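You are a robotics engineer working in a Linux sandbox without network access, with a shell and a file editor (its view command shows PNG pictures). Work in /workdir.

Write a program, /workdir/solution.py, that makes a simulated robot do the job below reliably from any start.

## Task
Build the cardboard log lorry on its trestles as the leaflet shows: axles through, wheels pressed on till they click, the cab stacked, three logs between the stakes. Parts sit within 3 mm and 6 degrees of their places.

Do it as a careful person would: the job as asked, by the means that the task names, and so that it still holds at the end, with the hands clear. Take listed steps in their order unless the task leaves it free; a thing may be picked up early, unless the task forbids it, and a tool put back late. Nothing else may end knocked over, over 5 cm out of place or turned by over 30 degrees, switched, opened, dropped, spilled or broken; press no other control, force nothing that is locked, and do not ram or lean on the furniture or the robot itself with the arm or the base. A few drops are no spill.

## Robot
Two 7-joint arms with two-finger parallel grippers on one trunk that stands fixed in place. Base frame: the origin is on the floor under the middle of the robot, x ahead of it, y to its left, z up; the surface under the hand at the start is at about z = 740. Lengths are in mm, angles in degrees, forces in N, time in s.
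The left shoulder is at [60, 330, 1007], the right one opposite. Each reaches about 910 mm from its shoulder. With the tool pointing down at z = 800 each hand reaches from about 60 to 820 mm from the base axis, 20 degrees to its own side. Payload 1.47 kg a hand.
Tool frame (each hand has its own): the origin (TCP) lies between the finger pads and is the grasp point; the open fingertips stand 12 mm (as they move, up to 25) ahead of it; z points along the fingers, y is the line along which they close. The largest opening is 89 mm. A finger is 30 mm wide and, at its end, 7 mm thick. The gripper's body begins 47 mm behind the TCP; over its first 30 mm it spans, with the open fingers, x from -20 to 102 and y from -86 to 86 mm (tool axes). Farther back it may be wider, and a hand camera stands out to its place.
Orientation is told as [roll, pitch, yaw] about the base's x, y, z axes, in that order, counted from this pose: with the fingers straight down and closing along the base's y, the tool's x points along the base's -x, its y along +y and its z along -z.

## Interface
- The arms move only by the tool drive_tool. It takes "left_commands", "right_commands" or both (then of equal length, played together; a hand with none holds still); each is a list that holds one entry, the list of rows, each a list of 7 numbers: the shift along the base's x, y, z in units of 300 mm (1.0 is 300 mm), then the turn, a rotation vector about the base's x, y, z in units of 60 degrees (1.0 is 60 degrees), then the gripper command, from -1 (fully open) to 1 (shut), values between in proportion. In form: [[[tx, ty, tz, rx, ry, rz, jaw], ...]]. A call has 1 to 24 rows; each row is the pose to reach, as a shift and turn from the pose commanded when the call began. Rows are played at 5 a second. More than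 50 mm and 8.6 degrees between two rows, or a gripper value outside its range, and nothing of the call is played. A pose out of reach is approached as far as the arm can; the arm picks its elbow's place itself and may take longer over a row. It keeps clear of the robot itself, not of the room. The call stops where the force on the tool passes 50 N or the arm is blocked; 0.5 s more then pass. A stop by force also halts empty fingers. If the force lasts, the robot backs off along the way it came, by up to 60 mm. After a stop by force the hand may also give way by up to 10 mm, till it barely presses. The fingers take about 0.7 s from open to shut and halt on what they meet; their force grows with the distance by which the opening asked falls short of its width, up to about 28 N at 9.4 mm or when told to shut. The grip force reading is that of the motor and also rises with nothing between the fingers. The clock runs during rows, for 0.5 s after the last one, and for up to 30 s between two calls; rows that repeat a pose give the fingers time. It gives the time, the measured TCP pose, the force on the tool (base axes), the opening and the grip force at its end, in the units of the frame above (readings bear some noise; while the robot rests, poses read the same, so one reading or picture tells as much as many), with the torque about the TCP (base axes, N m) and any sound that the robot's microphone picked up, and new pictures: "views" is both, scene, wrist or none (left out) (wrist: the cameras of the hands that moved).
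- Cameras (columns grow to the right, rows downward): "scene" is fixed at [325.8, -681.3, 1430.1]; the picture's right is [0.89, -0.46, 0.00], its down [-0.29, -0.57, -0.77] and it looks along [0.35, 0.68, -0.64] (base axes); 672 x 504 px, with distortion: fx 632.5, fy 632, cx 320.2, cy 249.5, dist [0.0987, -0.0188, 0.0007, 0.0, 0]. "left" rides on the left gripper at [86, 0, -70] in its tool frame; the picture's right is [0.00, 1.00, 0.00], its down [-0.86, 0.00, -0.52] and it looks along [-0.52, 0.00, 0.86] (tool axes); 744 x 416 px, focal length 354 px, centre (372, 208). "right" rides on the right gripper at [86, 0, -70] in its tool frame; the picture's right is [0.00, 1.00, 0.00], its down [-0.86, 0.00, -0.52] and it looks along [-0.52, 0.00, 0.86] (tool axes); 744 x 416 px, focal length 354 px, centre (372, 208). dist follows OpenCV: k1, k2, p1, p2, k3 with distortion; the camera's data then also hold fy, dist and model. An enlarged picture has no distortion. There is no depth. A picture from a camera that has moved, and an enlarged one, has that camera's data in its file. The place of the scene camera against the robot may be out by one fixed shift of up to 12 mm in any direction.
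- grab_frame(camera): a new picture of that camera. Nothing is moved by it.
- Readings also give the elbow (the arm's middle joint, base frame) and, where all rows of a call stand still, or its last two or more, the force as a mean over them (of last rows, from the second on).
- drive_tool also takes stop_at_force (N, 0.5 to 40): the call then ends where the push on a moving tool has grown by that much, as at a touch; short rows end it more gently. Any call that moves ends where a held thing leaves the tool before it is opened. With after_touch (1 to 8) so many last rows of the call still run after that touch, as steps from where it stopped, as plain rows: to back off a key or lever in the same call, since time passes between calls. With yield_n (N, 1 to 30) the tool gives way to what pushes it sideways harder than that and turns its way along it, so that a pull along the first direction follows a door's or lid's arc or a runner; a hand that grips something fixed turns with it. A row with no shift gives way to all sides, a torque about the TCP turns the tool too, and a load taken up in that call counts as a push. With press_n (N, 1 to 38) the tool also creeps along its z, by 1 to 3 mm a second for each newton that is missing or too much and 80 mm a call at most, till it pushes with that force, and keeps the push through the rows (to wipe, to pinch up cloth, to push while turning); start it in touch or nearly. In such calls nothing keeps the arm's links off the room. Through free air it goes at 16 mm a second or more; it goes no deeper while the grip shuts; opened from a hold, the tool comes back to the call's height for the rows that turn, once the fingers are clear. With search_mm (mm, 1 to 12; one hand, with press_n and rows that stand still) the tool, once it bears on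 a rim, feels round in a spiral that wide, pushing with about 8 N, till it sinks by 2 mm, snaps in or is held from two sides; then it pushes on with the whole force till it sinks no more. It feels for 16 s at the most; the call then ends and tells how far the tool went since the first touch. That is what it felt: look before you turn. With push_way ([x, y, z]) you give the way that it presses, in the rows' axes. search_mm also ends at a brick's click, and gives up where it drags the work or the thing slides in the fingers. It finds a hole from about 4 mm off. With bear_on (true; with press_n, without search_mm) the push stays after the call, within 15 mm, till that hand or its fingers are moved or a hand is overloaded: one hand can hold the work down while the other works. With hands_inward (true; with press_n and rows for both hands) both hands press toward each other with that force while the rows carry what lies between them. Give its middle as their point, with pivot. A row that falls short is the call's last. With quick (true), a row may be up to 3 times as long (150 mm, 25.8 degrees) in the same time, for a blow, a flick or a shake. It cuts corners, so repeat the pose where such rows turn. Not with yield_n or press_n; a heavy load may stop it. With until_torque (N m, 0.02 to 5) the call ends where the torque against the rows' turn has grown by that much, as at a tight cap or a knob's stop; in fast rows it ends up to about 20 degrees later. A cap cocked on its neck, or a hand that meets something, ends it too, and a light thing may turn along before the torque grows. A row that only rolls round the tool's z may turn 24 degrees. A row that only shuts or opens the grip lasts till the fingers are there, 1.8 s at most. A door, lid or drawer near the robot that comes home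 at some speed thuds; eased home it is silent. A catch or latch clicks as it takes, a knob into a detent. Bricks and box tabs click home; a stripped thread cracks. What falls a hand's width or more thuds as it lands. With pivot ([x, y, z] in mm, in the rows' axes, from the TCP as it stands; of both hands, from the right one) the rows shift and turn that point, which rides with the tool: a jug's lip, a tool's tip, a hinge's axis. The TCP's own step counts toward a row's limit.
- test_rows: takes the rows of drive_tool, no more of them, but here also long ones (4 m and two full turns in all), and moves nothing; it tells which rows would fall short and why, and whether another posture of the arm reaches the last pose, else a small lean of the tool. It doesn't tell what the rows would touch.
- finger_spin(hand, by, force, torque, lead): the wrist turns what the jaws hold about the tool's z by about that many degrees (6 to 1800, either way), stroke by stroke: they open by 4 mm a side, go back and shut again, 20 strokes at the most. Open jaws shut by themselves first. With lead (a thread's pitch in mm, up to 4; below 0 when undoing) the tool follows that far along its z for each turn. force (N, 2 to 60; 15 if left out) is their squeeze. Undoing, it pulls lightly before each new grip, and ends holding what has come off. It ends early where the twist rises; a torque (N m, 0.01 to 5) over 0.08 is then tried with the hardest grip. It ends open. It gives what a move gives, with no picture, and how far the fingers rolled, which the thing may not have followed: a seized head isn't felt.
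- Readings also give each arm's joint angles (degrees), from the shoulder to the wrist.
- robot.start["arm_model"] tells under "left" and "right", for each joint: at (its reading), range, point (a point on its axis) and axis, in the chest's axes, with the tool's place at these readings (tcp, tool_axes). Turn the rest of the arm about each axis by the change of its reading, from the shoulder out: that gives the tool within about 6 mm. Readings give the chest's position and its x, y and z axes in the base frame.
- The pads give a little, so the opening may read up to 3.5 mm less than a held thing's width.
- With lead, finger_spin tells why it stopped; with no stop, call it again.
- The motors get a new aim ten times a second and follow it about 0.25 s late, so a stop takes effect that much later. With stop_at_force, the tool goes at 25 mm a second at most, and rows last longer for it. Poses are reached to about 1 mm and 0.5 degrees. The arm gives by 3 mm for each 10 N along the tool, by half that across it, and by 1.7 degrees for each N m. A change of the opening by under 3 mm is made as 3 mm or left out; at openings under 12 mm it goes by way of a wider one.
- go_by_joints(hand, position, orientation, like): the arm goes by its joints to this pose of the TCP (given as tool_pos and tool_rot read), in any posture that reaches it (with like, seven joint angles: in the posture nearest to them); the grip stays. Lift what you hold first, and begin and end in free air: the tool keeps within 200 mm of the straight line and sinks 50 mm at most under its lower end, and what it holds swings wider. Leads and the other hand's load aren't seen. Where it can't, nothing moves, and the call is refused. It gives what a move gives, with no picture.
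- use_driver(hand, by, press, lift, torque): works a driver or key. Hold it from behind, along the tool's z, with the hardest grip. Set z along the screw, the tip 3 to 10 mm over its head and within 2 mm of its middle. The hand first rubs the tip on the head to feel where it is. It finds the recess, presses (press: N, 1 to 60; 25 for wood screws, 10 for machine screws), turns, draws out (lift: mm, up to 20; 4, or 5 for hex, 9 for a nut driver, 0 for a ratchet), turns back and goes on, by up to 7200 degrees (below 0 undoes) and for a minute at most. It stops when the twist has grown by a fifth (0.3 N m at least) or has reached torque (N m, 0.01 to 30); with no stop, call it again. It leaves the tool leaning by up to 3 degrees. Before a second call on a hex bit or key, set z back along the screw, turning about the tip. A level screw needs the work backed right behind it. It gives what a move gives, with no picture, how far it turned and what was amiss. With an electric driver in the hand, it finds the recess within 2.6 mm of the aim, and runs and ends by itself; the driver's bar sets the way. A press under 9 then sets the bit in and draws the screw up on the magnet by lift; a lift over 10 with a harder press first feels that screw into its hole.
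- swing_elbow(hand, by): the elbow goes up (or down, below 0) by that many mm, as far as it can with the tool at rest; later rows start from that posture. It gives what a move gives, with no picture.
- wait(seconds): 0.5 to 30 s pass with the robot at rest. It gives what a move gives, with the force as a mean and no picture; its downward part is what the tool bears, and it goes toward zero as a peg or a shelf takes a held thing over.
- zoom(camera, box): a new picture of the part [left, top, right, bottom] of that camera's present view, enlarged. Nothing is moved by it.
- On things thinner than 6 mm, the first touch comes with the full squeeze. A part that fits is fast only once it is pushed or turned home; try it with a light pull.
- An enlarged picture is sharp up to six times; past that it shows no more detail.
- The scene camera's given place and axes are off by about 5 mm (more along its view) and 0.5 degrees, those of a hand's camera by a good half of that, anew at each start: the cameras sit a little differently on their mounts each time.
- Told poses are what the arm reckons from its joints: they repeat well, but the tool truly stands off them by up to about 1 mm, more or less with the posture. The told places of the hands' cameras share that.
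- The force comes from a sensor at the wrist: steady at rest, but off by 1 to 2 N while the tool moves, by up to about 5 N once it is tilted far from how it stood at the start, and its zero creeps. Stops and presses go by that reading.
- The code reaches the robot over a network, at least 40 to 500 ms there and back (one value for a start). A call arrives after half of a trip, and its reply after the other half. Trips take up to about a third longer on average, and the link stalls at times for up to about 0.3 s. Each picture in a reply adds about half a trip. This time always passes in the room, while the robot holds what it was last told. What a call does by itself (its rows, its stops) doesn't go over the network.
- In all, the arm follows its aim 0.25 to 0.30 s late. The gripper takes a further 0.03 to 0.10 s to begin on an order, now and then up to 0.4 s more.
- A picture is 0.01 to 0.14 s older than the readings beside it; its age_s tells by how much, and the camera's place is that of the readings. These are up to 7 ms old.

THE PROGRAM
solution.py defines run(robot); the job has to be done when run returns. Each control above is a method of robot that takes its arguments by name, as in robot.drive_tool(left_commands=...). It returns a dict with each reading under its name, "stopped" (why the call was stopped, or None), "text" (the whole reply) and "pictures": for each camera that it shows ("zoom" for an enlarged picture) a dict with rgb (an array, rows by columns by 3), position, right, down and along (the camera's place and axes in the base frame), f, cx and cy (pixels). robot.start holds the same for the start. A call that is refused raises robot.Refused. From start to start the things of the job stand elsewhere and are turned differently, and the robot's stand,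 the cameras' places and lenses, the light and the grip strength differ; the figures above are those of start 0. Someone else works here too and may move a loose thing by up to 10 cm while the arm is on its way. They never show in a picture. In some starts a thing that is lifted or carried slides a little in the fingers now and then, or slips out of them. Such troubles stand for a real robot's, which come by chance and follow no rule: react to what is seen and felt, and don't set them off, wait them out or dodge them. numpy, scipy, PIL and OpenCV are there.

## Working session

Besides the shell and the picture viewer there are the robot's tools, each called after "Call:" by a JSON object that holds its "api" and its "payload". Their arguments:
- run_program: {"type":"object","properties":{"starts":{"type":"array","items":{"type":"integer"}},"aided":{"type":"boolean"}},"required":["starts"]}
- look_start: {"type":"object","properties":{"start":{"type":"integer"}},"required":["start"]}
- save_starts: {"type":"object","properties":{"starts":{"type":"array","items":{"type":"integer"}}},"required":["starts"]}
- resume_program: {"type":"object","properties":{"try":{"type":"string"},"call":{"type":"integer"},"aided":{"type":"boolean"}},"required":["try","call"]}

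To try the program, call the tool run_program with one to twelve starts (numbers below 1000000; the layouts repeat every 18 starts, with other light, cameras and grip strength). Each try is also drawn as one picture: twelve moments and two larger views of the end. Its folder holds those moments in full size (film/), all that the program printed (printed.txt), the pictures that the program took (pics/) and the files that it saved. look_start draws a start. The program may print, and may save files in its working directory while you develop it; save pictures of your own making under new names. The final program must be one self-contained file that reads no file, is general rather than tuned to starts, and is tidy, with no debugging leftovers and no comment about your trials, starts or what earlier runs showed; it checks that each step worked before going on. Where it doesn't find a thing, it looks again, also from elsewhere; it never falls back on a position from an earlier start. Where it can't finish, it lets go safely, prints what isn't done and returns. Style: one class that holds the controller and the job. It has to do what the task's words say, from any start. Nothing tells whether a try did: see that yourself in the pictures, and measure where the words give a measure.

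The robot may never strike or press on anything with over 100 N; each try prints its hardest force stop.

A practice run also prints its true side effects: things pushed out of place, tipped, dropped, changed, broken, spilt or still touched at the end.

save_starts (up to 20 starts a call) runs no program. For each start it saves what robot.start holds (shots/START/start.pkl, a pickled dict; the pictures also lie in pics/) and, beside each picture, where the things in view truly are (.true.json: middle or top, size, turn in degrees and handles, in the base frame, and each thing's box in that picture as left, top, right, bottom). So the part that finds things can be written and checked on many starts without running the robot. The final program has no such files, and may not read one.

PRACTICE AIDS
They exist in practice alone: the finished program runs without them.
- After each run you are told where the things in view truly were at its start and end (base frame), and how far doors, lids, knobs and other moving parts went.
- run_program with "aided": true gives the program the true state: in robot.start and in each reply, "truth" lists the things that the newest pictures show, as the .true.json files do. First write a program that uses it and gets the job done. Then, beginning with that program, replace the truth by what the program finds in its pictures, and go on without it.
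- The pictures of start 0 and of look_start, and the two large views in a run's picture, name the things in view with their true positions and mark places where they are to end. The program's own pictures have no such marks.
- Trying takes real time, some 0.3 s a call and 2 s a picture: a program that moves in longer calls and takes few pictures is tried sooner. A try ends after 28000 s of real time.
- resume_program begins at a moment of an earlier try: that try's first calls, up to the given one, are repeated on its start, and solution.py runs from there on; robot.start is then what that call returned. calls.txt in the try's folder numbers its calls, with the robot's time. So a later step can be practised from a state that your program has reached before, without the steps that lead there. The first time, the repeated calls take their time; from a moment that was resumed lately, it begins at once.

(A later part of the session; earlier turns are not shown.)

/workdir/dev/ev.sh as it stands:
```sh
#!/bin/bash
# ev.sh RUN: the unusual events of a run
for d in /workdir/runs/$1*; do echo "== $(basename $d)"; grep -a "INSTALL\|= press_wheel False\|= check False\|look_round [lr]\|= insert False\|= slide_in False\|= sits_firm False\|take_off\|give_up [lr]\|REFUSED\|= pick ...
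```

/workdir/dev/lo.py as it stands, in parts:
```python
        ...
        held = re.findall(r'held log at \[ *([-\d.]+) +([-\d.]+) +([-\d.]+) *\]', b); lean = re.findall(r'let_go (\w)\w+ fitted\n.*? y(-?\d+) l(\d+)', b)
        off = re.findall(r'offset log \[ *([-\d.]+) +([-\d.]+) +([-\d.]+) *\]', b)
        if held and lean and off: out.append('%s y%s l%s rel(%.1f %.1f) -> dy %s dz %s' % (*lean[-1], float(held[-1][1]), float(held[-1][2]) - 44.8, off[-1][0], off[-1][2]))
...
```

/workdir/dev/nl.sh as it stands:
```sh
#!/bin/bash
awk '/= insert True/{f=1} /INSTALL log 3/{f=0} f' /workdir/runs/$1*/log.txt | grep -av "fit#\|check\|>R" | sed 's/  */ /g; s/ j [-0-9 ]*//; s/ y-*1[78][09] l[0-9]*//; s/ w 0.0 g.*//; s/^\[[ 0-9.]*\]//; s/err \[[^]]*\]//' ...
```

Call:
{"api": "run_program", "payload": {"starts": [52,59,54,61,62,63,64,65,66,67,68,69]}}

```text
start 52: the program ran to its end; ended at 721 s after 441 calls; force stops 0; side effects: none; picture: runs/039_start52/film.png
truly, at the start (base frame, mm): wheel axle middle [559.0, 97.0, 770.0], turned -91.0 degrees; wheel axle middle [634.0, 97.0, 770.0], turned -91.0 degrees; bonnet middle [696.0, -367.0, 758.0], turned 124.0 degrees; window block middle [397.0, -356.0, 758.0], turned 6.0 degrees; cab roof middle [469.0, -375.0, 760.0], turned -90.0 degrees; stake middle [487.0, -230.0, 773.0], turned -90.0 degrees; stake middle [487.0, -274.0, 773.0], turned -90.0 degrees; stake middle [443.0, -230.0, 773.0], turned -90.0 degrees; stake middle [443.0, -274.0, 773.0], turned -90.0 degrees; log middle [467.0, 195.0, 761.0], turned -90.0 degrees; log middle [467.0, 130.0, 761.0], turned -90.0 degrees; log middle [467.0, 65.0, 761.0], turned -90.0 degrees; wheel middle [559.0, -264.0, 770.0], turned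 110.0 degrees; wheel middle [634.0, -264.0, 770.0], turned 110.0 degrees; lorry chassis middle [564.0, -105.0, 803.0], turned -90.0 degrees; lorry board middle [539.0, -105.0, 763.0], turned -90.0 degrees
truly, at the end (base frame, mm): wheel axle middle [626.0, -106.0, 771.0], turned 180.0 degrees; wheel axle middle [502.0, -105.0, 771.0], turned 180.0 degrees; bonnet middle [500.0, -105.0, 804.0], turned -90.0 degrees; window block middle [512.0, -104.0, 825.0], turned 90.0 degrees; cab roof middle [512.0, -105.0, 839.0], turned -90.0 degrees; stake middle [567.0, -81.0, 807.0], turned -84.0 degrees; stake middle [635.0, -82.0, 807.0], turned -68.0 degrees; stake middle [567.0, -130.0, 807.0], turned -83.0 degrees; stake middle [635.0, -130.0, 807.0], turned -86.0 degrees; log middle [602.0, -107.0, 820.0], turned -90.0 degrees; log middle [601.0, -97.0, 802.0], turned -90.0 degrees; log middle [602.0, -117.0, 802.0], turned -90.0 degrees; wheel middle [501.0, -144.0, 771.0], turned 180.0 degrees; wheel middle [625.0, -145.0, 771.0], turned 180.0 degrees; lorry chassis middle [564.0, -105.0, 803.0], turned -90.0 degrees; lorry board middle [539.0, -105.0, 763.0], turned -90.0 degrees
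The lorry is built.

start 59: the program ran to its end; ended at 770 s after 452 calls; force stops 0; side effects: none; picture: runs/039_start59/film.png
truly, at the start (base frame, mm): wheel axle middle [659.0, 197.0, 770.0], turned -92.0 degrees; wheel axle middle [734.0, 197.0, 770.0], turned -92.0 degrees; bonnet middle [757.0, -247.0, 759.0], turned -132.0 degrees; window block middle [500.0, -246.0, 758.0], turned 41.0 degrees; cab roof middle [569.0, -275.0, 760.0], turned -90.0 degrees; stake middle [587.0, -130.0, 773.0], turned -90.0 degrees; stake middle [587.0, -174.0, 773.0], turned -90.0 degrees; stake middle [543.0, -130.0, 773.0], turned -90.0 degrees; stake middle [543.0, -174.0, 773.0], turned -90.0 degrees; log middle [567.0, 295.0, 761.0], turned -90.0 degrees; log middle [567.0, 230.0, 761.0], turned -90.0 degrees; log middle [567.0, 165.0, 761.0], turned -90.0 degrees; wheel middle [659.0, -164.0, 770.0], turned 105.0 degrees; wheel middle [734.0, -164.0, 770.0], turned 105.0 degrees; lorry chassis middle [664.0, -5.0, 803.0], turned -90.0 degrees; lorry board middle [639.0, -5.0, 763.0], turned -90.0 degrees
truly, at the end (base frame, mm): wheel axle middle [725.0, -5.0, 771.0], turned 0.0 degrees; wheel axle middle [601.0, -6.0, 771.0], turned 180.0 degrees; bonnet middle [600.0, -5.0, 804.0], turned -90.0 degrees; window block middle [612.0, -5.0, 825.0], turned 90.0 degrees; cab roof middle [612.0, -5.0, 839.0], turned -90.0 degrees; stake middle [667.0, 20.0, 807.0], turned -79.0 degrees; stake middle [667.0, -31.0, 807.0], turned -85.0 degrees; stake middle [735.0, 20.0, 807.0], turned -57.0 degrees; stake middle [735.0, -31.0, 807.0], turned 30.0 degrees; log middle [702.0, -6.0, 818.0], turned -90.0 degrees; log middle [701.0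, 7.0, 803.0], turned -90.0 degrees; log middle [701.0, -17.0, 802.0], turned -90.0 degrees; wheel middle [601.0, -45.0, 771.0], turned 0.0 degrees; wheel middle [725.0, -45.0, 771.0], turned 0.0 degrees; lorry chassis middle [663.0, -5.0, 803.0], turned -90.0 degrees; lorry board middle [639.0, -5.0, 763.0], turned -90.0 degrees
The lorry is built.

start 54: the program ran to its end; ended at 607 s after 450 calls; force stops 0; side effects: none; picture: runs/039_start54/film.png
truly, at the start (base frame, mm): wheel axle middle [609.0, 197.0, 770.0], turned -94.0 degrees; wheel axle middle [684.0, 197.0, 770.0], turned -94.0 degrees; bonnet middle [706.0, -105.0, 759.0], turned 8.0 degrees; window block middle [656.0, -265.0, 758.0], turned 147.0 degrees; cab roof middle [519.0, -275.0, 760.0], turned -90.0 degrees; stake middle [537.0, -130.0, 773.0], turned -90.0 degrees; stake middle [537.0, -174.0, 773.0], turned -90.0 degrees; stake middle [493.0, -130.0, 773.0], turned -90.0 degrees; stake middle [493.0, -174.0, 773.0], turned -90.0 degrees; log middle [517.0, 295.0, 761.0], turned -90.0 degrees; log middle [517.0, 230.0, 761.0], turned -90.0 degrees; log middle [517.0, 165.0, 761.0], turned -90.0 degrees; wheel middle [609.0, -164.0, 770.0], turned 160.0 degrees; wheel middle [684.0, -164.0, 770.0], turned 160.0 degrees; lorry chassis middle [614.0, -5.0, 803.0], turned -90.0 degrees; lorry board middle [589.0, -5.0, 763.0], turned -90.0 degrees
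truly, at the end (base frame, mm): wheel axle middle [676.0, -6.0, 771.0], turned 0.0 degrees; wheel axle middle [552.0, -5.0, 771.0], turned 180.0 degrees; bonnet middle [550.0, -4.0, 804.0], turned -90.0 degrees; window block middle [561.0, -5.0, 825.0], turned 90.0 degrees; cab roof middle [562.0, -4.0, 839.0], turned -90.0 degrees; stake middle [618.0, 19.0, 807.0], turned -85.0 degrees; stake middle [617.0, -29.0, 807.0], turned -81.0 degrees; stake middle [686.0, 18.0, 807.0], turned -79.0 degrees; stake middle [685.0, -30.0, 807.0], turned -84.0 degrees; log middle [651.0, -6.0, 819.0], turned -90.0 degrees; log middle [652.0, 4.0, 802.0], turned -90.0 degrees; log middle [652.0, -17.0, 802.0], turned -90.0 degrees; wheel middle [551.0, -45.0, 771.0], turned 180.0 degrees; wheel middle [675.0, -45.0, 771.0], turned 0.0 degrees; lorry chassis middle [614.0, -5.0, 803.0], turned -90.0 degrees; lorry board middle [589.0, -5.0, 763.0], turned -90.0 degrees
The lorry is built.

start 61: the program ran to its end; ended at 1058 s after 589 calls; force stops 0; side effects: none; picture: runs/039_start61/film.png
truly, at the start (base frame, mm): wheel axle middle [559.0, 247.0, 770.0], turned -93.0 degrees; wheel axle middle [634.0, 247.0, 770.0], turned -93.0 degrees; bonnet middle [596.0, -179.0, 759.0], turned 159.0 degrees; window block middle [639.0, -62.0, 758.0], turned -169.0 degrees; cab roof middle [469.0, -225.0, 760.0], turned -90.0 degrees; stake middle [487.0, -80.0, 773.0], turned -90.0 degrees; stake middle [487.0, -124.0, 773.0], turned -90.0 degrees; stake middle [443.0, -80.0, 773.0], turned -90.0 degrees; stake middle [443.0, -124.0, 773.0], turned -90.0 degrees; log middle [467.0, 345.0, 761.0], turned -90.0 degrees; log middle [467.0, 280.0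, 761.0], turned -90.0 degrees; log middle [467.0, 215.0, 761.0], turned -90.0 degrees; wheel middle [559.0, -114.0, 770.0], turned 145.0 degrees; wheel middle [634.0, -114.0, 770.0], turned 145.0 degrees; lorry chassis middle [564.0, 45.0, 803.0], turned -90.0 degrees; lorry board middle [539.0, 45.0, 763.0], turned -90.0 degrees
truly, at the end (base frame, mm): wheel axle middle [626.0, 44.0, 771.0], turned -1.0 degrees; wheel axle middle [502.0, 45.0, 771.0], turned 179.0 degrees; bonnet middle [500.0, 46.0, 804.0], turned -91.0 degrees; window block middle [512.0, 46.0, 825.0], turned 89.0 degrees; cab roof middle [512.0, 46.0, 839.0], turned -91.0 degrees; stake middle [568.0, 69.0, 807.0], turned -81.0 degrees; stake middle [636.0, 68.0, 807.0], turned -81.0 degrees; stake middle [568.0, 21.0, 807.0], turned -91.0 degrees; stake middle [636.0, 20.0, 807.0], turned -91.0 degrees; log middle [602.0, 44.0, 820.0], turned -91.0 degrees; log middle [602.0, 54.0, 803.0], turned -91.0 degrees; log middle [602.0, 34.0, 802.0], turned -91.0 degrees; wheel middle [501.0, 6.0, 771.0], turned -1.0 degrees; wheel middle [625.0, 5.0, 771.0], turned -1.0 degrees; lorry chassis middle [564.0, 45.0, 803.0], turned -91.0 degrees; lorry board middle [539.0, 45.0, 763.0], turned -90.0 degrees
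The lorry is built.

start 62: the program ran to its end; ended at 647 s after 468 calls; force stops 0; side effects: none; picture: runs/039_start62/film.png
truly, at the start (base frame, mm): wheel axle middle [559.0, 247.0, 770.0], turned -91.0 degrees; wheel axle middle [634.0, 247.0, 770.0], turned -91.0 degrees; bonnet middle [647.0, -54.0, 759.0], turned -71.0 degrees; window block middle [397.0, -229.0, 758.0], turned 82.0 degrees; cab roof middle [469.0, -225.0, 760.0], turned -90.0 degrees; stake middle [487.0, -80.0, 773.0], turned -90.0 degrees; stake middle [487.0, -124.0, 773.0], turned -90.0 degrees; stake middle [443.0, -80.0, 773.0], turned -90.0 degrees; stake middle [443.0, -124.0, 773.0], turned -90.0 degrees; log middle [467.0, 345.0, 761.0], turned -90.0 degrees; log middle [467.0, 280.0, 761.0], turned -90.0 degrees; log middle [467.0, 215.0, 761.0], turned -90.0 degrees; wheel middle [559.0, -114.0, 770.0], turned 97.0 degrees; wheel middle [634.0, -114.0, 770.0], turned 97.0 degrees; lorry chassis middle [564.0, 45.0, 803.0], turned -90.0 degrees; lorry board middle [539.0, 45.0, 763.0], turned -90.0 degrees
truly, at the end (base frame, mm): wheel axle middle [626.0, 44.0, 771.0], turned -1.0 degrees; wheel axle middle [502.0, 46.0, 771.0], turned 179.0 degrees; bonnet middle [500.0, 46.0, 804.0], turned -90.0 degrees; window block middle [512.0, 46.0, 825.0], turned 89.0 degrees; cab roof middle [512.0, 46.0, 839.0], turned -91.0 degrees; stake middle [568.0, 69.0, 807.0], turned -91.0 degrees; stake middle [567.0, 20.0, 807.0], turned -83.0 degrees; stake middle [636.0, 68.0, 807.0], turned -80.0 degrees; stake middle [635.0, 20.0, 807.0], turned -91.0 degrees; log middle [601.0, 43.0, 820.0], turned -91.0 degrees; log middle [602.0, 53.0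, 802.0], turned -91.0 degrees; log middle [601.0, 33.0, 802.0], turned -91.0 degrees; wheel middle [501.0, 6.0, 771.0], turned -1.0 degrees; wheel middle [625.0, 5.0, 771.0], turned -1.0 degrees; lorry chassis middle [564.0, 45.0, 803.0], turned -91.0 degrees; lorry board middle [539.0, 45.0, 763.0], turned -90.0 degrees
The lorry is built.

start 63: the program ran to its end; ended at 713 s after 454 calls; force stops 0; side effects: none; picture: runs/039_start63/film.png
truly, at the start (base frame, mm): wheel axle middle [609.0, 197.0, 770.0], turned -91.0 degrees; wheel axle middle [684.0, 197.0, 770.0], turned -91.0 degrees; bonnet middle [680.0, -94.0, 759.0], turned 154.0 degrees; window block middle [460.0, -33.0, 758.0], turned 83.0 degrees; cab roof middle [519.0, -275.0, 760.0], turned -90.0 degrees; stake middle [537.0, -130.0, 773.0], turned -90.0 degrees; stake middle [537.0, -174.0, 773.0], turned -90.0 degrees; stake middle [493.0, -130.0, 773.0], turned -90.0 degrees; stake middle [493.0, -174.0, 773.0], turned -90.0 degrees; log middle [517.0, 295.0, 761.0], turned -90.0 degrees; log middle [517.0, 230.0, 761.0], turned -90.0 degrees; log middle [517.0, 165.0, 761.0], turned -90.0 degrees; wheel middle [609.0, -164.0, 770.0], turned 78.0 degrees; wheel middle [684.0, -164.0, 770.0], turned 78.0 degrees; lorry chassis middle [614.0, -5.0, 803.0], turned -90.0 degrees; lorry board middle [589.0, -5.0, 763.0], turned -90.0 degrees
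truly, at the end (base frame, mm): wheel axle middle [676.0, -6.0, 771.0], turned 180.0 degrees; bonnet middle [550.0, -5.0, 804.0], turned -90.0 degrees; window block middle [562.0, -5.0, 825.0], turned 90.0 degrees; cab roof middle [562.0, -5.0, 839.0], turned -90.0 degrees; stake middle [618.0, 19.0, 807.0], turned -82.0 degrees; stake middle [618.0, -30.0, 807.0], turned -82.0 degrees; stake middle [686.0, 18.0, 807.0], turned -79.0 degrees; stake middle [686.0, -30.0, 807.0], turned -83.0 degrees; log middle [652.0, -6.0, 819.0], turned -90.0 degrees; log middle [652.0, 4.0, 803.0], turned -90.0 degrees; log middle [652.0, -17.0, 802.0], turned -90.0 degrees; wheel middle [552.0, -45.0, 771.0], turned 0.0 degrees; wheel middle [676.0, -46.0, 771.0], turned 180.0 degrees; lorry chassis middle [614.0, -5.0, 803.0], turned -90.0 degrees; lorry board middle [589.0, -5.0, 763.0], turned -90.0 degrees
The lorry is built.

start 64: the program ran to its end; ended at 606 s after 448 calls; force stops 0; side effects: none; picture: runs/039_start64/film.png
truly, at the start (base frame, mm): wheel axle middle [609.0, 247.0, 770.0], turned -92.0 degrees; wheel axle middle [684.0, 247.0, 770.0], turned -92.0 degrees; bonnet middle [664.0, -180.0, 759.0], turned -144.0 degrees; window block middle [583.0, -183.0, 758.0], turned -99.0 degrees; cab roof middle [519.0, -225.0, 760.0], turned -90.0 degrees; stake middle [537.0, -80.0, 773.0], turned -90.0 degrees; stake middle [537.0, -124.0, 773.0], turned -90.0 degrees; stake middle [493.0, -80.0, 773.0], turned -90.0 degrees; stake middle [493.0, -124.0, 773.0], turned -90.0 degrees; log middle [517.0, 345.0, 761.0], turned -90.0 degrees; log middle [517.0, 280.0, 761.0], turned -90.0 degrees; log middle [517.0, 215.0,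 761.0], turned -90.0 degrees; wheel middle [609.0, -114.0, 770.0], turned 122.0 degrees; wheel middle [684.0, -114.0, 770.0], turned 122.0 degrees; lorry chassis middle [614.0, 45.0, 803.0], turned -90.0 degrees; lorry board middle [589.0, 45.0, 763.0], turned -90.0 degrees
truly, at the end (base frame, mm): wheel axle middle [676.0, 45.0, 771.0], turned 0.0 degrees; wheel axle middle [552.0, 46.0, 771.0], turned 180.0 degrees; bonnet middle [550.0, 46.0, 804.0], turned -90.0 degrees; window block middle [562.0, 46.0, 825.0], turned -90.0 degrees; cab roof middle [562.0, 46.0, 839.0], turned -90.0 degrees; stake middle [618.0, 69.0, 807.0], turned -84.0 degrees; stake middle [686.0, 69.0, 807.0], turned -79.0 degrees; stake middle [618.0, 21.0, 807.0], turned -91.0 degrees; stake middle [686.0, 21.0, 807.0], turned -80.0 degrees; log middle [652.0, 44.0, 819.0], turned -90.0 degrees; log middle [652.0, 55.0, 802.0], turned -90.0 degrees; log middle [652.0, 34.0, 802.0], turned -90.0 degrees; wheel middle [552.0, 7.0, 771.0], turned 0.0 degrees; wheel middle [676.0, 5.0, 771.0], turned 180.0 degrees; lorry chassis middle [614.0, 45.0, 803.0], turned -90.0 degrees; lorry board middle [589.0, 45.0, 763.0], turned -90.0 degrees
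The lorry is built.

start 65: the program ran to its end; ended at 685 s after 442 calls; force stops 0; side effects: none; picture: runs/039_start65/film.png
truly, at the start (base frame, mm): wheel axle middle [559.0, 197.0, 770.0], turned -93.0 degrees; wheel axle middle [634.0, 197.0, 770.0], turned -93.0 degrees; bonnet middle [637.0, -238.0, 759.0], turned -52.0 degrees; window block middle [539.0, -275.0, 758.0], turned -90.0 degrees; cab roof middle [469.0, -275.0, 760.0], turned -90.0 degrees; stake middle [487.0, -130.0, 773.0], turned -90.0 degrees; stake middle [487.0, -174.0, 773.0], turned -90.0 degrees; stake middle [443.0, -130.0, 773.0], turned -90.0 degrees; stake middle [443.0, -174.0, 773.0], turned -90.0 degrees; log middle [467.0, 295.0, 761.0], turned -90.0 degrees; log middle [467.0, 230.0, 761.0], turned -90.0 degrees; log middle [467.0, 165.0, 761.0], turned -90.0 degrees; wheel middle [559.0, -164.0, 770.0], turned 134.0 degrees; wheel middle [634.0, -164.0, 770.0], turned 134.0 degrees; lorry chassis middle [564.0, -5.0, 803.0], turned -90.0 degrees; lorry board middle [539.0, -5.0, 763.0], turned -90.0 degrees
truly, at the end (base frame, mm): wheel axle middle [626.0, -6.0, 771.0], turned 0.0 degrees; wheel axle middle [502.0, -5.0, 771.0], turned 0.0 degrees; bonnet middle [500.0, -5.0, 804.0], turned -91.0 degrees; window block middle [512.0, -5.0, 825.0], turned -90.0 degrees; cab roof middle [512.0, -5.0, 839.0], turned -90.0 degrees; stake middle [568.0, 18.0, 807.0], turned -81.0 degrees; stake middle [568.0, -30.0, 807.0], turned -75.0 degrees; stake middle [636.0, 18.0, 807.0], turned -92.0 degrees; stake middle [636.0, -31.0, 807.0], turned -82.0 degrees; log middle [603.0, -7.0, 820.0], turned -90.0 degrees; log middle [602.0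, 3.0, 802.0], turned -90.0 degrees; log middle [603.0, -17.0, 802.0], turned -90.0 degrees; wheel middle [502.0, -45.0, 771.0], turned 180.0 degrees; wheel middle [626.0, -46.0, 771.0], turned 180.0 degrees; lorry chassis middle [564.0, -5.0, 803.0], turned -90.0 degrees; lorry board middle [539.0, -5.0, 763.0], turned -90.0 degrees
The lorry is built.

start 66: the program ran to its end; ended at 613 s after 444 calls; force stops 0; side effects: none; picture: runs/039_start66/film.png
truly, at the start (base frame, mm): wheel axle middle [659.0, 247.0, 770.0], turned -93.0 degrees; wheel axle middle [734.0, 247.0, 770.0], turned -93.0 degrees; bonnet middle [745.0, -212.0, 759.0], turned 69.0 degrees; window block middle [640.0, -169.0, 758.0], turned -44.0 degrees; cab roof middle [569.0, -225.0, 760.0], turned -90.0 degrees; stake middle [587.0, -80.0, 773.0], turned -90.0 degrees; stake middle [587.0, -124.0, 773.0], turned -90.0 degrees; stake middle [543.0, -80.0, 773.0], turned -90.0 degrees; stake middle [543.0, -124.0, 773.0], turned -90.0 degrees; log middle [567.0, 345.0, 761.0], turned -90.0 degrees; log middle [567.0, 280.0, 761.0], turned -90.0 degrees; log middle [567.0, 215.0, 761.0], turned -90.0 degrees; wheel middle [659.0, -114.0, 770.0], turned 138.0 degrees; wheel middle [734.0, -114.0, 770.0], turned 138.0 degrees; lorry chassis middle [664.0, 45.0, 803.0], turned -90.0 degrees; lorry board middle [639.0, 45.0, 763.0], turned -90.0 degrees
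truly, at the end (base frame, mm): wheel axle middle [726.0, 45.0, 771.0], turned 0.0 degrees; wheel axle middle [602.0, 46.0, 771.0], turned 180.0 degrees; bonnet middle [600.0, 46.0, 804.0], turned -90.0 degrees; window block middle [612.0, 46.0, 825.0], turned -90.0 degrees; cab roof middle [612.0, 46.0, 839.0], turned -90.0 degrees; stake middle [668.0, 69.0, 807.0], turned -79.0 degrees; stake middle [668.0, 21.0, 807.0], turned -90.0 degrees; stake middle [737.0, 69.0, 807.0], turned 11.0 degrees; stake middle [736.0, 21.0, 807.0], turned -91.0 degrees; log middle [702.0, 44.0, 820.0], turned -90.0 degrees; log middle [703.0, 54.0, 802.0], turned -90.0 degrees; log middle [703.0, 34.0, 802.0], turned -90.0 degrees; wheel middle [602.0, 6.0, 771.0], turned 0.0 degrees; wheel middle [726.0, 5.0, 771.0], turned 180.0 degrees; lorry chassis middle [664.0, 46.0, 803.0], turned -90.0 degrees; lorry board middle [639.0, 45.0, 763.0], turned -90.0 degrees
The lorry is built.

start 67: the program ran to its end; ended at 680 s after 491 calls; force stops 0; side effects: none; picture: runs/039_start67/film.png
truly, at the start (base frame, mm): wheel axle middle [609.0, 197.0, 770.0], turned -95.0 degrees; wheel axle middle [684.0, 197.0, 770.0], turned -95.0 degrees; bonnet middle [720.0, -243.0, 759.0], turned -106.0 degrees; window block middle [709.0, -103.0, 758.0], turned -68.0 degrees; cab roof middle [519.0, -275.0, 760.0], turned -90.0 degrees; stake middle [537.0, -130.0, 773.0], turned -90.0 degrees; stake middle [537.0, -174.0, 773.0], turned -90.0 degrees; stake middle [493.0, -130.0, 773.0], turned -90.0 degrees; stake middle [493.0, -174.0, 773.0], turned -90.0 degrees; log middle [517.0, 295.0, 761.0], turned -90.0 degrees; log middle [517.0, 230.0,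 761.0], turned -90.0 degrees; log middle [517.0, 165.0, 761.0], turned -90.0 degrees; wheel middle [609.0, -164.0, 770.0], turned 161.0 degrees; wheel middle [684.0, -164.0, 770.0], turned 161.0 degrees; lorry chassis middle [614.0, -5.0, 803.0], turned -90.0 degrees; lorry board middle [589.0, -5.0, 763.0], turned -90.0 degrees
truly, at the end (base frame, mm): wheel axle middle [676.0, -4.0, 771.0], turned 0.0 degrees; wheel axle middle [552.0, -5.0, 771.0], turned -180.0 degrees; bonnet middle [550.0, -5.0, 804.0], turned -90.0 degrees; window block middle [562.0, -5.0, 825.0], turned -90.0 degrees; cab roof middle [562.0, -5.0, 839.0], turned -89.0 degrees; stake middle [617.0, 19.0, 807.0], turned -83.0 degrees; stake middle [618.0, -30.0, 807.0], turned -78.0 degrees; stake middle [685.0, 20.0, 807.0], turned -90.0 degrees; stake middle [686.0, -29.0, 807.0], turned -78.0 degrees; log middle [652.0, -6.0, 820.0], turned -90.0 degrees; log middle [652.0, 4.0, 802.0], turned -90.0 degrees; log middle [652.0, -16.0, 802.0], turned -90.0 degrees; wheel middle [552.0, -45.0, 771.0], turned 0.0 degrees; wheel middle [676.0, -43.0, 771.0], turned 0.0 degrees; lorry chassis middle [614.0, -5.0, 803.0], turned -90.0 degrees; lorry board middle [589.0, -5.0, 763.0], turned -90.0 degrees
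The lorry is built.

start 68: the program ran to its end; ended at 668 s after 449 calls; force stops 0; side effects: none; picture: runs/039_start68/film.png
truly, at the start (base frame, mm): wheel axle middle [659.0, 247.0, 770.0], turned -92.0 degrees; wheel axle middle [734.0, 247.0, 770.0], turned -92.0 degrees; bonnet middle [776.0, -224.0, 759.0], turned 99.0 degrees; window block middle [535.0, -297.0, 758.0], turned -114.0 degrees; cab roof middle [569.0, -225.0, 760.0], turned -90.0 degrees; stake middle [587.0, -80.0, 773.0], turned -90.0 degrees; stake middle [587.0, -124.0, 773.0], turned -90.0 degrees; stake middle [543.0, -80.0, 773.0], turned -90.0 degrees; stake middle [543.0, -124.0, 773.0], turned -90.0 degrees; log middle [567.0, 345.0, 761.0], turned -90.0 degrees; log middle [567.0, 280.0, 761.0], turned -90.0 degrees; log middle [567.0, 215.0, 761.0], turned -90.0 degrees; wheel middle [659.0, -114.0, 770.0], turned 124.0 degrees; wheel middle [734.0, -114.0, 770.0], turned 124.0 degrees; lorry chassis middle [664.0, 45.0, 803.0], turned -90.0 degrees; lorry board middle [639.0, 45.0, 763.0], turned -90.0 degrees
truly, at the end (base frame, mm): wheel axle middle [725.0, 44.0, 771.0], turned 0.0 degrees; wheel axle middle [602.0, 45.0, 771.0], turned 180.0 degrees; bonnet middle [600.0, 45.0, 804.0], turned -91.0 degrees; window block middle [611.0, 45.0, 825.0], turned -90.0 degrees; cab roof middle [611.0, 45.0, 839.0], turned -90.0 degrees; stake middle [668.0, 68.0, 807.0], turned -79.0 degrees; stake middle [667.0, 20.0, 807.0], turned -60.0 degrees; stake middle [735.0, 69.0, 807.0], turned -116.0 degrees; stake middle [736.0, 20.0, 807.0], turned -80.0 degrees; log middle [702.0, 43.0, 820.0], turned -90.0 degrees; log middle [702.0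, 53.0, 803.0], turned -90.0 degrees; log middle [702.0, 33.0, 802.0], turned -90.0 degrees; wheel middle [601.0, 5.0, 771.0], turned 180.0 degrees; wheel middle [725.0, 5.0, 771.0], turned 0.0 degrees; lorry chassis middle [664.0, 45.0, 803.0], turned -90.0 degrees; lorry board middle [639.0, 45.0, 763.0], turned -90.0 degrees
The lorry is built.

start 69: the program ran to its end; ended at 637 s after 441 calls; force stops 0; side effects: none; picture: runs/039_start69/film.png
truly, at the start (base frame, mm): wheel axle middle [659.0, 247.0, 770.0], turned -90.0 degrees; wheel axle middle [734.0, 247.0, 770.0], turned -90.0 degrees; bonnet middle [707.0, -223.0, 759.0], turned 142.0 degrees; window block middle [482.0, -27.0, 756.0], turned -14.0 degrees; cab roof middle [569.0, -225.0, 760.0], turned -90.0 degrees; stake middle [587.0, -80.0, 773.0], turned -90.0 degrees; stake middle [587.0, -124.0, 773.0], turned -90.0 degrees; stake middle [543.0, -80.0, 773.0], turned -90.0 degrees; stake middle [543.0, -124.0, 773.0], turned -90.0 degrees; log middle [567.0, 345.0, 761.0], turned -90.0 degrees; log middle [567.0, 280.0, 761.0], turned -90.0 degrees; log middle [567.0, 215.0, 761.0], turned -90.0 degrees; wheel middle [659.0, -114.0, 770.0], turned 71.0 degrees; wheel middle [734.0, -114.0, 770.0], turned 71.0 degrees; lorry chassis middle [664.0, 45.0, 803.0], turned -90.0 degrees; lorry board middle [639.0, 45.0, 763.0], turned -90.0 degrees
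truly, at the end (base frame, mm): wheel axle middle [726.0, 45.0, 771.0], turned 0.0 degrees; bonnet middle [600.0, 44.0, 804.0], turned -90.0 degrees; window block middle [612.0, 45.0, 825.0], turned -90.0 degrees; cab roof middle [612.0, 44.0, 839.0], turned -90.0 degrees; stake middle [668.0, 68.0, 807.0], turned -74.0 degrees; stake middle [668.0, 19.0, 807.0], turned -59.0 degrees; stake middle [736.0, 69.0, 807.0], turned -120.0 degrees; stake middle [736.0, 20.0, 807.0], turned -83.0 degrees; log middle [702.0, 43.0, 820.0], turned -90.0 degrees; log middle [702.0, 53.0, 802.0], turned -90.0 degrees; log middle [702.0, 33.0, 802.0], turned -90.0 degrees; wheel middle [602.0, 5.0, 771.0], turned -180.0 degrees; wheel middle [726.0, 5.0, 771.0], turned -180.0 degrees; lorry chassis middle [664.0, 45.0, 803.0], turned -90.0 degrees; lorry board middle [639.0, 45.0, 763.0], turned -90.0 degrees
The lorry is built.
```

```bash
cd /workdir/dev; for d in ../runs/039_*; do echo "== $d"; awk '/INSTALL log 1/{f=1} /END cpu/{f=0} f' $d/log.txt | grep -a "INSTALL\|offset log\|nudge_log log\|held log\|let_go" | sed 's/  */ /g; s/^\[[ 0-9.]*\]//; s/fit#[0-9]* held log at/H/; s/ d \[.*//; s/offset log/O/; s/] [0-9.]* mm.*/]/; s/==== INSTALL/\n/; s/let_go.*/LG/; s/nudge_log.*/N/' | tr '\n' ' ' | sed 's/ log \([123]\)/\n  L\1/g' | cut -c1-200; echo; done; W=300 ./ev.sh 039
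```

```text
== ../runs/039_start52
  
  L1  H [ 60.75 -11.14 105.34]  H [ 62.01 -11.04 55.6 ]  LG  O [-0.25 0.33 0.17]  N  O [-0.23 0.33 0.13]   
  L2  H [ 61.08 8.64 103.81]  H [61.97 9.76 60.56]  LG  O [-0.3 0.67 -1.05]  N  O [-2.15 0.46 0.35]   
  L3  H [ 61.14 -0.08 104.59]  H [62.66 -1.3 72.31]  LG  O [-1.72 -0.22 0.35] 

== ../runs/039_start54
  
  L1  H [ 62.57 -10.93 105.35]  H [ 62.85 -10.33 55.56]  LG  O [ 0.53 -0.2 0.28]  N  O [ 0.42 -0.17 0.29]   
  L2  H [ 62.3 9.74 105.13]  H [62.94 9.56 63.33]  LG  O [-1.18 0.18 0.07]  N  O [-1.39 0.08 0.27]   
  L3  H [ 63.41 -0.14 105.76]  H [62.28 -1.23 72.34]  LG  O [-1.04 0.57 0.18] 

== ../runs/039_start59
  
  L1  H [ 63.23 -10.39 104.41]  H [ 62.4 -10.66 55.34]  LG  O [0.38 0.33 0.12]  N  O [0.26 0.36 0.17]   
  L2  H [ 62.43 10.31 104.95]  H [62.06 9.55 63.8 ]  LG  O [-0.24 0.66 0.52]  N  O [-0.25 0.64 0.51]   
  L3  H [ 62.6 -0.62 104.21]  H [62.84 -0.33 77.98]  LG  O [-0.22 -0.16 -0.91] 

== ../runs/039_start61
  
  L1  H [ 64.18 -9.46 105.39]  H [ 62.46 -10.86 55.12]  LG  O [0.01 0.46 0.26]  N  O [-0.01 0.43 0.24]   
  L2  H [ 64.46 11.38 104.88]  H [62.87 10.1 64. ]  LG  O [-2.22 0.46 0.33]  N  O [-1.8 0.47 0.3 ]   
  L3  H [ 68.34 -0.31 103.03]  H [ 73.67 -0.43 103.64]  H [ 64.32 -1.33 104.36]  H [ 65.42 -1.31 103.83]  LG  H [ 71.47 -0.92 103.85]  H [ 66.68 -0.89 103.66]  H [ 72.74 -0.55 103.78]  H [ 67.13 -0.56

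== ../runs/039_start62
  
  L1  H [ 62.91 -10.09 104.82]  H [ 62.23 -10.52 55.23]  LG  O [-0.09 0.55 0.28]  N  O [-0.09 0.55 0.26]   
  L2  H [ 62.46 9.41 105.62]  H [63.07 10.11 60.77]  LG  O [-2.05 0.05 0.21]  N  O [-2.23 0.4 0.21]   
  L3  H [ 62.6 -0.37 104.96]  H [62.21 -1.06 72.51]  LG  O [-1.77 0.72 0.6 ] 

== ../runs/039_start63
  
  L1  H [ 62. -12.64 105.42]  H [ 63.18 -10.72 55.12]  LG  O [-0.3 -0.08 0.38]  N  O [-0.14 0.02 0.28]   
  L2  H [ 62.44 6.97 105.82]  H [62.94 9.89 61.24]  LG  O [-1.74 0.34 0.54]  N  O [-1.81 0.31 0.54]   
  L3  H [ 61.13 -0.71 104.12]  H [63. -0.74 72.77]  LG  O [-1.12 0.36 0.17] 

== ../runs/039_start64
  
  L1  H [ 64.08 -9.08 107.29]  H [ 63. -10.38 55.07]  LG  O [-1.1 -0.22 0.47]  N  O [-0.7 0.01 0.2 ]   
  L2  H [ 63.05 10.03 105.51]  H [62.98 10.31 63.53]  LG  O [-0.22 0.36 0.26]  N  O [-0.29 0.36 0.31]   
  L3  H [ 63.33 1.02 103.55]  H [62.58 0.12 72.16]  LG  O [-0.83 0.12 -0. ] 

== ../runs/039_start65
  
  L1  H [ 63.56 -9.9 105.21]  H [ 63.02 -11.21 55.82]  LG  O [-0.4 0.12 0.27]  N  O [-0.38 0.17 0.21]   
  L2  H [ 63.58 9.39 105. ]  H [62.68 9.95 61.13]  LG  O [-2.7 0.17 0.2 ]  N  O [-2.55 0.24 0.1 ]   
  L3  H [ 63.82 -0. 105.57]  H [63.39 -0.49 72.67]  LG  O [-1.91 -0.09 0.2 ] 

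== ../runs/039_start66
  
  L1  H [ 62.26 -9.25 105.61]  H [63.52 -9.92 55.55]  LG  O [-0.89 -0.12 0.27]  N  O [-0.88 -0.09 0.26]   
  L2  H [ 62.57 10.92 105.7 ]  H [63.32 11.13 60.92]  LG  O [-1.74 -0.04 0.26]  N  O [-1.91 0.11 0.45]   
  L3  H [ 62.77 0.72 105.05]  H [63.14 0.03 73.34]  LG  O [-1.45 0.55 0.3 ] 

== ../runs/039_start67
  
  L1  H [ 63.21 -8.55 105.36]  H [62.34 -9.78 55.17]  LG  O [-0.41 0.45 0.23]  N  O [-0.38 0.44 0.22]   
  L2  H [ 63.29 12.12 104.97]  H [62.54 10.67 61.19]  LG  O [-0.79 0.09 -1.04]  N  O [-0.63 0.09 -1.16]   
  L3  H [ 63.29 0.99 103.94]  H [62.35 0.06 72.53]  LG  O [-1.8 0.24 0.33] 

== ../runs/039_start68
  
  L1  H [ 60.95 -11.8 104.72]  H [ 62.63 -10.7 55.39]  LG  O [-1. 0.06 0.3 ]  N  O [-0.99 0.05 0.29]   
  L2  H [ 62.35 9.42 105.47]  H [62.85 10.27 64.46]  LG  O [-2.28 -0.13 0.33]  N  O [-2.11 0.25 0.2 ]   
  L3  H [ 61.57 -0.68 105.85]  H [62.7 -0.34 73.87]  LG  O [-1.55 -0.06 0.43] 

== ../runs/039_start69
  
  L1  H [ 61.78 -11.67 103.96]  H [ 62.36 -10.48 55.05]  LG  O [-1.46 0.68 0.32]  N  O [-1.46 0.71 0.34]   
  L2  H [ 61.66 8.12 104.88]  H [62.75 10.66 60.96]  LG  O [-2.6 -0.04 0.27]  N  O [-2.82 0.14 0.26]  O [-2.73 -0.07 -0.02]   
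  L3  H [ 61.74 -0.67 104.7 ]  H [62.19 -0.59 72.38]  LG  O [-2.01 0.68 0.22] 

== 039_start52

49 # rear axle: 80 look_round left [86.72 39.1 23.7 ] | 87 = look_round list2 | 

== 039_start54

21 # front axle: 21 set_aside bonnet[114.8 -88. -0.4] plan(right 0.3 w56 room | 28 put_back right | 32 = lay_down False | 

== 039_start59

317 # stake 4: 325 = insert False | 325 give_up right stake 4 | 325 put_back right | 327 search stake [ -69.89 -150.78 80.84] | 327 look_round right [ -60. -150.78] | 336 = look_round list4 | 

== 039_start61

20 # front axle: 20 set_aside bonnet[ 53. -235. -0.2] plan(right 0.7 w56 room | 27 put_back right | 32 set_aside window[ 100.1 -107. -0.4] plan(right 0.3 w52 ro | 39 put_back right | 
427 # log 3: 457 = insert False | 457 give_up left log 3 | 457 put_back left | 462 search log [ -4.87 149.36 69.39] | 462 look_round left [ -4.87 149.36] | 472 = look_round list4 | 500 = insert False | 500 give_up left log 3 | 500 put_back left | 505 search log [ -3.97 149.98 69.2 ] | 505 look_round

== 039_start62

22 # front axle: 22 set_aside bonnet[118.7 -94.9 -0.4] plan(right 0.2 w68 roo | 29 put_back right | 
202 # window: 210 = insert False | 210 give_up right window | 210 put_back right | 212 search window [-123.31 -229.98 80.11] | 212 look_round right [ -60. -229.98] | 222 = look_round list4 | 

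== 039_start63

21 # front axle: 21 set_aside bonnet[ 85.9 -99.8 -0.3] plan(right 1.0 w68 roo | 28 put_back right | 

== 039_start64

21 # front axle: 21 set_aside bonnet[ 82. -234.7 0.1] plan(right 0.7 w56 room | 28 put_back right | 

== 039_start65

20 # front axle: 20 set_aside bonnet[ 108. -226. -0.3] plan(right 0.5 w68 roo | 27 put_back right | 

== 039_start66

21 # front axle: 21 set_aside window[ 1. -214. -0.2] plan(right 0.8 w40 room  | 24 = pick False | 24 search axle [ 0.98 -213.98 -0.17] | 24 look_round right [ 0.98 -213.98] | 34 = look_round list4 | 

== 039_start67

20 # front axle: 20 set_aside window[120.1 -98. -0.5] plan(right 0.2 w40 room | 27 put_back right | 
90 # front wheel: 99 = insert False | 99 give_up right front wheel | 99 put_back right | 101 search wheel [ -9.25 -122.44 49.06] | 101 look_round right [ -9.25 -122.44] | 110 = look_round list4 | 
241 # roof: 249 = insert False | 249 give_up right roof | 255 look_round right [-27.45 -0.32 87.45] | 265 = look_round list4 | 265 search roof [ -48.64 -134.49 71.13] | 265 look_round right [ -48.64 -134.49] | 275 = look_round list4 | 

== 039_start68

165 # bonnet: 165 set_aside bonnet[ 124.9 -271.1 -0.3] plan(right 7.1 w56  | 172 put_back right | 

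== 039_start69

369 # log 2: 404 look_round left [62.86 10.09 54.65] | 411 = look_round list2 | 
```

```bash
cd /workdir/dev && for s in 62 65 68 69; do echo == $s; awk '/nudge_log log 2/{f=1} /INSTALL log 3/{f=0} f' ../runs/039_start$s/log.txt | grep -av ">R\|chassis\|check" | sed 's/  */ /g; s/ j [-0-9 ]*//; s/ y-*1[78][09] l[0-9]*//; s/ w 0.0 g.*//; s/^\[[ 0-9.]*\]//' | cut -c1-130 | head -9; done
```

```text
== 62
 nudge_log log 2
 >L1 [ 63.94 7.48 126.05] err [1.02 0.65 0.32] F [-1. -0.4 -0.1]
 >L9 [62.09 6.27 92.45] err [0.2 0.1 0.05] F [-1. -0.2 -0.2]
 >L2 [63.28 6.67 86.35] err [ 0.56 -0.06 0.67] F [-1. -0.3 -0.2]
 >L5 [63.09 11.27 85.75] err [0.68 0.13 0.69] F [-0.9 -0.7 0.4]
 >L4 [ 62.64 10.68 125.15] err [0.24 0.55 0.09] F [-1.1 -0.4 -0.3]
 fit#85 log at [62.51 7.64 54.83] d [-0.38 -2.23 0. ] r [-0. -0.01 -0.05] q 0.89 n 54
 offset log [-2.23 0.4 0.21] 2.28 mm 0.0 deg
== 65
 nudge_log log 2
 >L1 [ 63.43 6.24 126.32] err [0.17 0.17 0.58] F [-0.3 1.2 0.2]
 >L9 [63.5 5.86 92.82] err [ 0.41 -0.04 0.66] F [0.01 1.2 0.6 ]
 >L2 [63.1 6.66 86.32] err [0.25 0.55 1.24] F [0.31 0.9 1.8 ]
 >L5 [63.01 10.16 86.52] err [-0.04 -0.25 2.02] F [-0.59 1.1 4.1 ]
 >L4 [ 63.15 9.84 124.52] err [0.11 0.42 0.02] F [-0.4 0.8 0.2]
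 fit#72 log at [62.96 7.23 54.74] d [-0.09 -2.55 -0.1 ] r [0. 0.02 0.03] q 0.90 n 63
 offset log [-2.55 0.24 0.1 ] 2.56 mm 0.0 deg
== 68
 nudge_log log 2
 >L1 [ 62.25 6.22 126.87] err [-0.32 -0.3 1.09] F [-0. 0.1 0.3]
 >L9 [62.93 6.95 92.06] err [0.05 0.13 0.38] F [0.2 0.2 0.4]
 >L2 [61.93 6.23 86.07] err [-0.59 -0.15 0.67] F [ 0. -0.1 0.4]
 >L5 [63.22 10.74 85.96] err [ 0.05 -0.4 0.84] F [ 0.4 -0.2 1.3]
 >L4 [ 62.83 10.32 125.26] err [-0.33 0.18 0.15] F [-0. 0.2 0.8]
 fit#72 log at [62.32 7.69 54.88] d [-0.39 -2.11 -0.13] r [-0. -0.04 -0.03] q 0.88 n 73
 offset log [-2.11 0.25 0.2 ] 2.13 mm 0.1 deg
== 69
 nudge_log log 2
 >L1 [ 62.63 6.53 125.35] err [-0.24 0.06 -0.36] F [-0.8 1.7 0.6]
 >L9 [62.31 6.12 92.45] err [-0.79 -0.29 -0.62] F [-0.4 1.7 0.7]
 >L2 [63.71 6.82 85.95] err [ 0.05 0.05 -0.37] F [-0.5 2. 0.3]
 >L5 [62.7 11.21 85.65] err [-0.11 0. -0.44] F [-0.6 1.8 0.9]
 >L4 [ 62.92 10.23 125.45] err [ 0.12 0.02 -0.64] F [-0.9 1.8 0.4]
 fit#71 log at [62.72 7.27 54.91] d [-0.18 -2.82 -0.01] r [-0. 0.01 -0.02] q 0.88 n 72
 offset log [-2.82 0.14 0.26] 2.83 mm 0.1 deg
 look_round left [62.86 10.09 54.65]
```

```bash
cd /workdir/dev && awk '/INSTALL log 3/{f=1} /END cpu/{f=0} f' ../runs/039_start61/log.txt | grep -av ">R\|chassis\|check\|vantage\|measure" | sed 's/  */ /g; s/ j [-0-9 ]*//; s/^\[ *\([0-9]*\) [ 0-9.]*\]/\1/; s/err \[[^]]*\]//' | cut -c1-140 | head -42
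```

```text
427 ==== INSTALL log 3
427 pick log[-72.1 300. 13. ] plan(left 0.4 w20 room 9.2 pick y180 l0 put y179 l0)
428 >L12 [-72.05 300.3 77.24] y180 l0  F [ 0.8 0.8 -0.6] w 43.5 g 0.0
429 locate left True [-1.44 -0.49 0.66] [ 0.05 0.04 -0.02]
430 fit#74 log at [-72.21 300.02 12.92] d [-0.13 -0. -0.05] r [-0. -0.09 -0.01] q 1.00 n 66
431 >L1 [-72.52 299.59 58.06] y180 l0  F [ 0.6 0.7 -0.6] w 28.8 g 0.0
432 >L5 [-71.99 300.18 34.06] y180 l0  F [ 0.6 0.9 -0.2] w 28.8 g 0.1.0 
433 >L1 [-71.99 300.38 34.16] y180 l0  F [ 0.6 1. -0.4] w 19.5 g 9.1
434 >L5 [-72.01 300.59 52.26] y180 l0  F [ 0.7 0.9 -0.7] w 19.5 g 9.5.0 
434 = pick True cpu 0.3
434 insert left log 3
434 park right
437 >L13 [ 62.93 -1.06 125.35] y179 l0  F [ 0.5 0.7 -0.7] w 19.5 g 9.9
440 locate left True [ 1.47 0.54 -0.38] [-0.04 0.05 -0.03]
442 fit#75 held log at [ 68.34 -0.31 103.03] d [ 4.11 -0.06 1.39] r [ 0.08 2.61 -0.07] q 0.43 n 44 0.3s
446 fit#76 held log at [ 73.67 -0.43 103.64] d [ 9.45 -0.01 0.74] r [-0. 2.62 -0.09] q 0.43 n 42 0.3s
446 park left
447 >L17 [-90.31 310.3 200.6 ] y80 l0  F [ 0.6 0.6 -0.4] w 19.2 g 9.3
448 gbj None [10.6, -16.1, -13.2, 132.8, -4.2, 62.8, -99.9] [447.3, 355.9, 968.6]
451 >L18 [ 63.52 -1.13 127.22] y179 l0  F [ 0.3 0.7 -0.1] w 19.2 g 9.3
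452 locate left True [-1.17 -0.32 -1.88] [ 0.16 0.07 -0. ]
454 fit#77 held log at [ 64.32 -1.33 104.36] d [ 2.32 0.02 -0.06] r [-0.02 2.39 -0.11] q 0.36 n 31 0.3s
457 fit#78 held log at [ 65.42 -1.31 103.83] d [ 3.35 -0.09 0.85] r [ 0.11 2.46 -0.05] q 0.41 n 36 0.3s
457 = insert False cpu 4.8
457 give_up left log 3
457 put_back left
457 lay_down left list1
458 >L12 [-71.79 299.33 84.76] y180 l0  F [ 0.31 1.1 -0.4 ] w 19.2 g 9.4
459 >L7 [-72.72 299.28 50.36] y180 l0  F [0.7 0.8 0. ] w 19.2 g 9.2.0 
460 >L4 [-71.63 300.5 33.96] y-180 l0  F [ 0.5 0.8 -0.4] w 19.2 g 9.9.0 
460 let_go left loose
461 >L1 [-71.63 300.5 34.16] y180 l0  F [ 0.4 1. -0.4] w 22.7 g 0.1
462 >L5 [-71.19 300.23 79.86] y180 l0  F [ 0.5 0.7 -0.2] w 22.7 g 0.0
462 = lay_down True cpu 0.2
462 = give_up False cpu 0.2
462 search log [ -4.87 149.36 69.39]
462 look_round left [ -4.87 149.36]
462 park right
464 gbj None [16.2, -14.5, -6.2, 131.7, -2.0, 62.6, -89.2] [449.3, -265.5, 969.3]
465 >L20 [-83.13 93.94 185.08] y35 l0  F [ 0.3 0.8 -0.2] w 88.8 g 0.2
467 >L10 [ 27.81 59.06 185.31] y110 l0  F [ 0.4 0.4 -0.1] w 88.8 g 0.2
469 >L11 [ 89.16 157.02 185.28] y-175 l0  F [0.6 0.7 0. ] w 88.8 g 0.0
```

```bash
cd /workdir/dev && python - <<'EOF'
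import cv2, numpy as np
d='/workdir/runs/039_start61/'
ims=[cv2.imread(d+f'f{k:03d}_log.jpg') for k in (75,77)]
cv2.imwrite('m.jpg', np.vstack(ims))
EOF
grep -a "held log" ../runs/039_start61/log.txt | sed 's/  */ /g' | cut -c1-150
```

```text
[ 374 642.8] fit#57 held log at [ 64.18 -9.46 105.39] d [ 0.05 -0.15 0.36] r [ 0.21 -0.07 -0.12] q 0.94 n 96 0.4s
[ 382 655.0] fit#59 held log at [ 62.46 -10.86 55.12] d [ 0.07 -0.02 -0.21] r [ 0.03 0.03 -0.02] q 0.90 n 81 0.3s
[ 404 685.0] fit#66 held log at [ 64.46 11.38 104.88] d [-0.12 -0.08 0.13] r [ 0.11 -0.22 -0.16] q 0.93 n 101 0.4s
[ 412 697.5] fit#68 held log at [62.87 10.1 64. ] d [ 0.08 0.01 -0.22] r [-0. 0.01 -0.01] q 0.91 n 62 0.3s
[ 442 749.4] fit#75 held log at [ 68.34 -0.31 103.03] d [ 4.11 -0.06 1.39] r [ 0.08 2.61 -0.07] q 0.43 n 44 0.3s
[ 446 753.9] fit#76 held log at [ 73.67 -0.43 103.64] d [ 9.45 -0.01 0.74] r [-0. 2.62 -0.09] q 0.43 n 42 0.3s
[ 454 778.3] fit#77 held log at [ 64.32 -1.33 104.36] d [ 2.32 0.02 -0.06] r [-0.02 2.39 -0.11] q 0.36 n 31 0.3s
[ 457 778.3] fit#78 held log at [ 65.42 -1.31 103.83] d [ 3.35 -0.09 0.85] r [ 0.11 2.46 -0.05] q 0.41 n 36 0.3s
[ 485 840.1] fit#80 held log at [ 71.47 -0.92 103.85] d [ 8.29 -0.02 0.85] r [ 0.03 2.78 -0.03] q 0.47 n 48 0.4s
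[ 489 844.8] fit#81 held log at [ 66.68 -0.89 103.66] d [ 3.96 -0.02 0.71] r [ 0.02 2.77 -0.1 ] q 0.37 n 37 0.4s
[ 497 868.8] fit#82 held log at [ 72.74 -0.55 103.78] d [ 9.2 -0.17 0.34] r [0.24 3.08 0.09] q 0.48 n 40 0.4s
[ 500 868.8] fit#83 held log at [ 67.13 -0.56 103.87] d [ 3.46 -0.11 0.58] r [ 0.15 2.67 -0.08] q 0.45 n 39 0.4s
[ 528 930.9] fit#85 held log at [ 75.35 -0.46 104.48] d [11.87 0.05 1.39] r [-0.11 2.45 -0.21] q 0.51 n 49 0.4s
[ 532 935.6] fit#86 held log at [ 74.33 -0.3 104.31] d [11.1 0.01 1.38] r [-0.04 2.5 -0.14] q 0.47 n 47 0.4s
[ 540 960.0] fit#87 held log at [ 66.52 -0.75 103.49] d [3.58 0.01 1.26] r [-0.02 2.47 -0.21] q 0.38 n 33 0.3s
[ 543 960.0] fit#88 held log at [ 69.87 -0.81 103.73] d [ 7.02 -0.03 1. ] r [ 0.02 2.41 -0.13] q 0.48 n 41 0.4s
[ 571 1025.6] fit#90 held log at [ 63.42 -0.52 105.04] d [ 0.25 -0.01 -0.41] r [0.09 0.17 0.08] q 0.94 n 74 0.4s
[ 579 1036.3] fit#92 held log at [62.61 -0.43 77. ] d [ 0.16 -0.25 -0.1 ] r [ 0.13 -0.01 -0.22] q 0.93 n 70 0.3s
```

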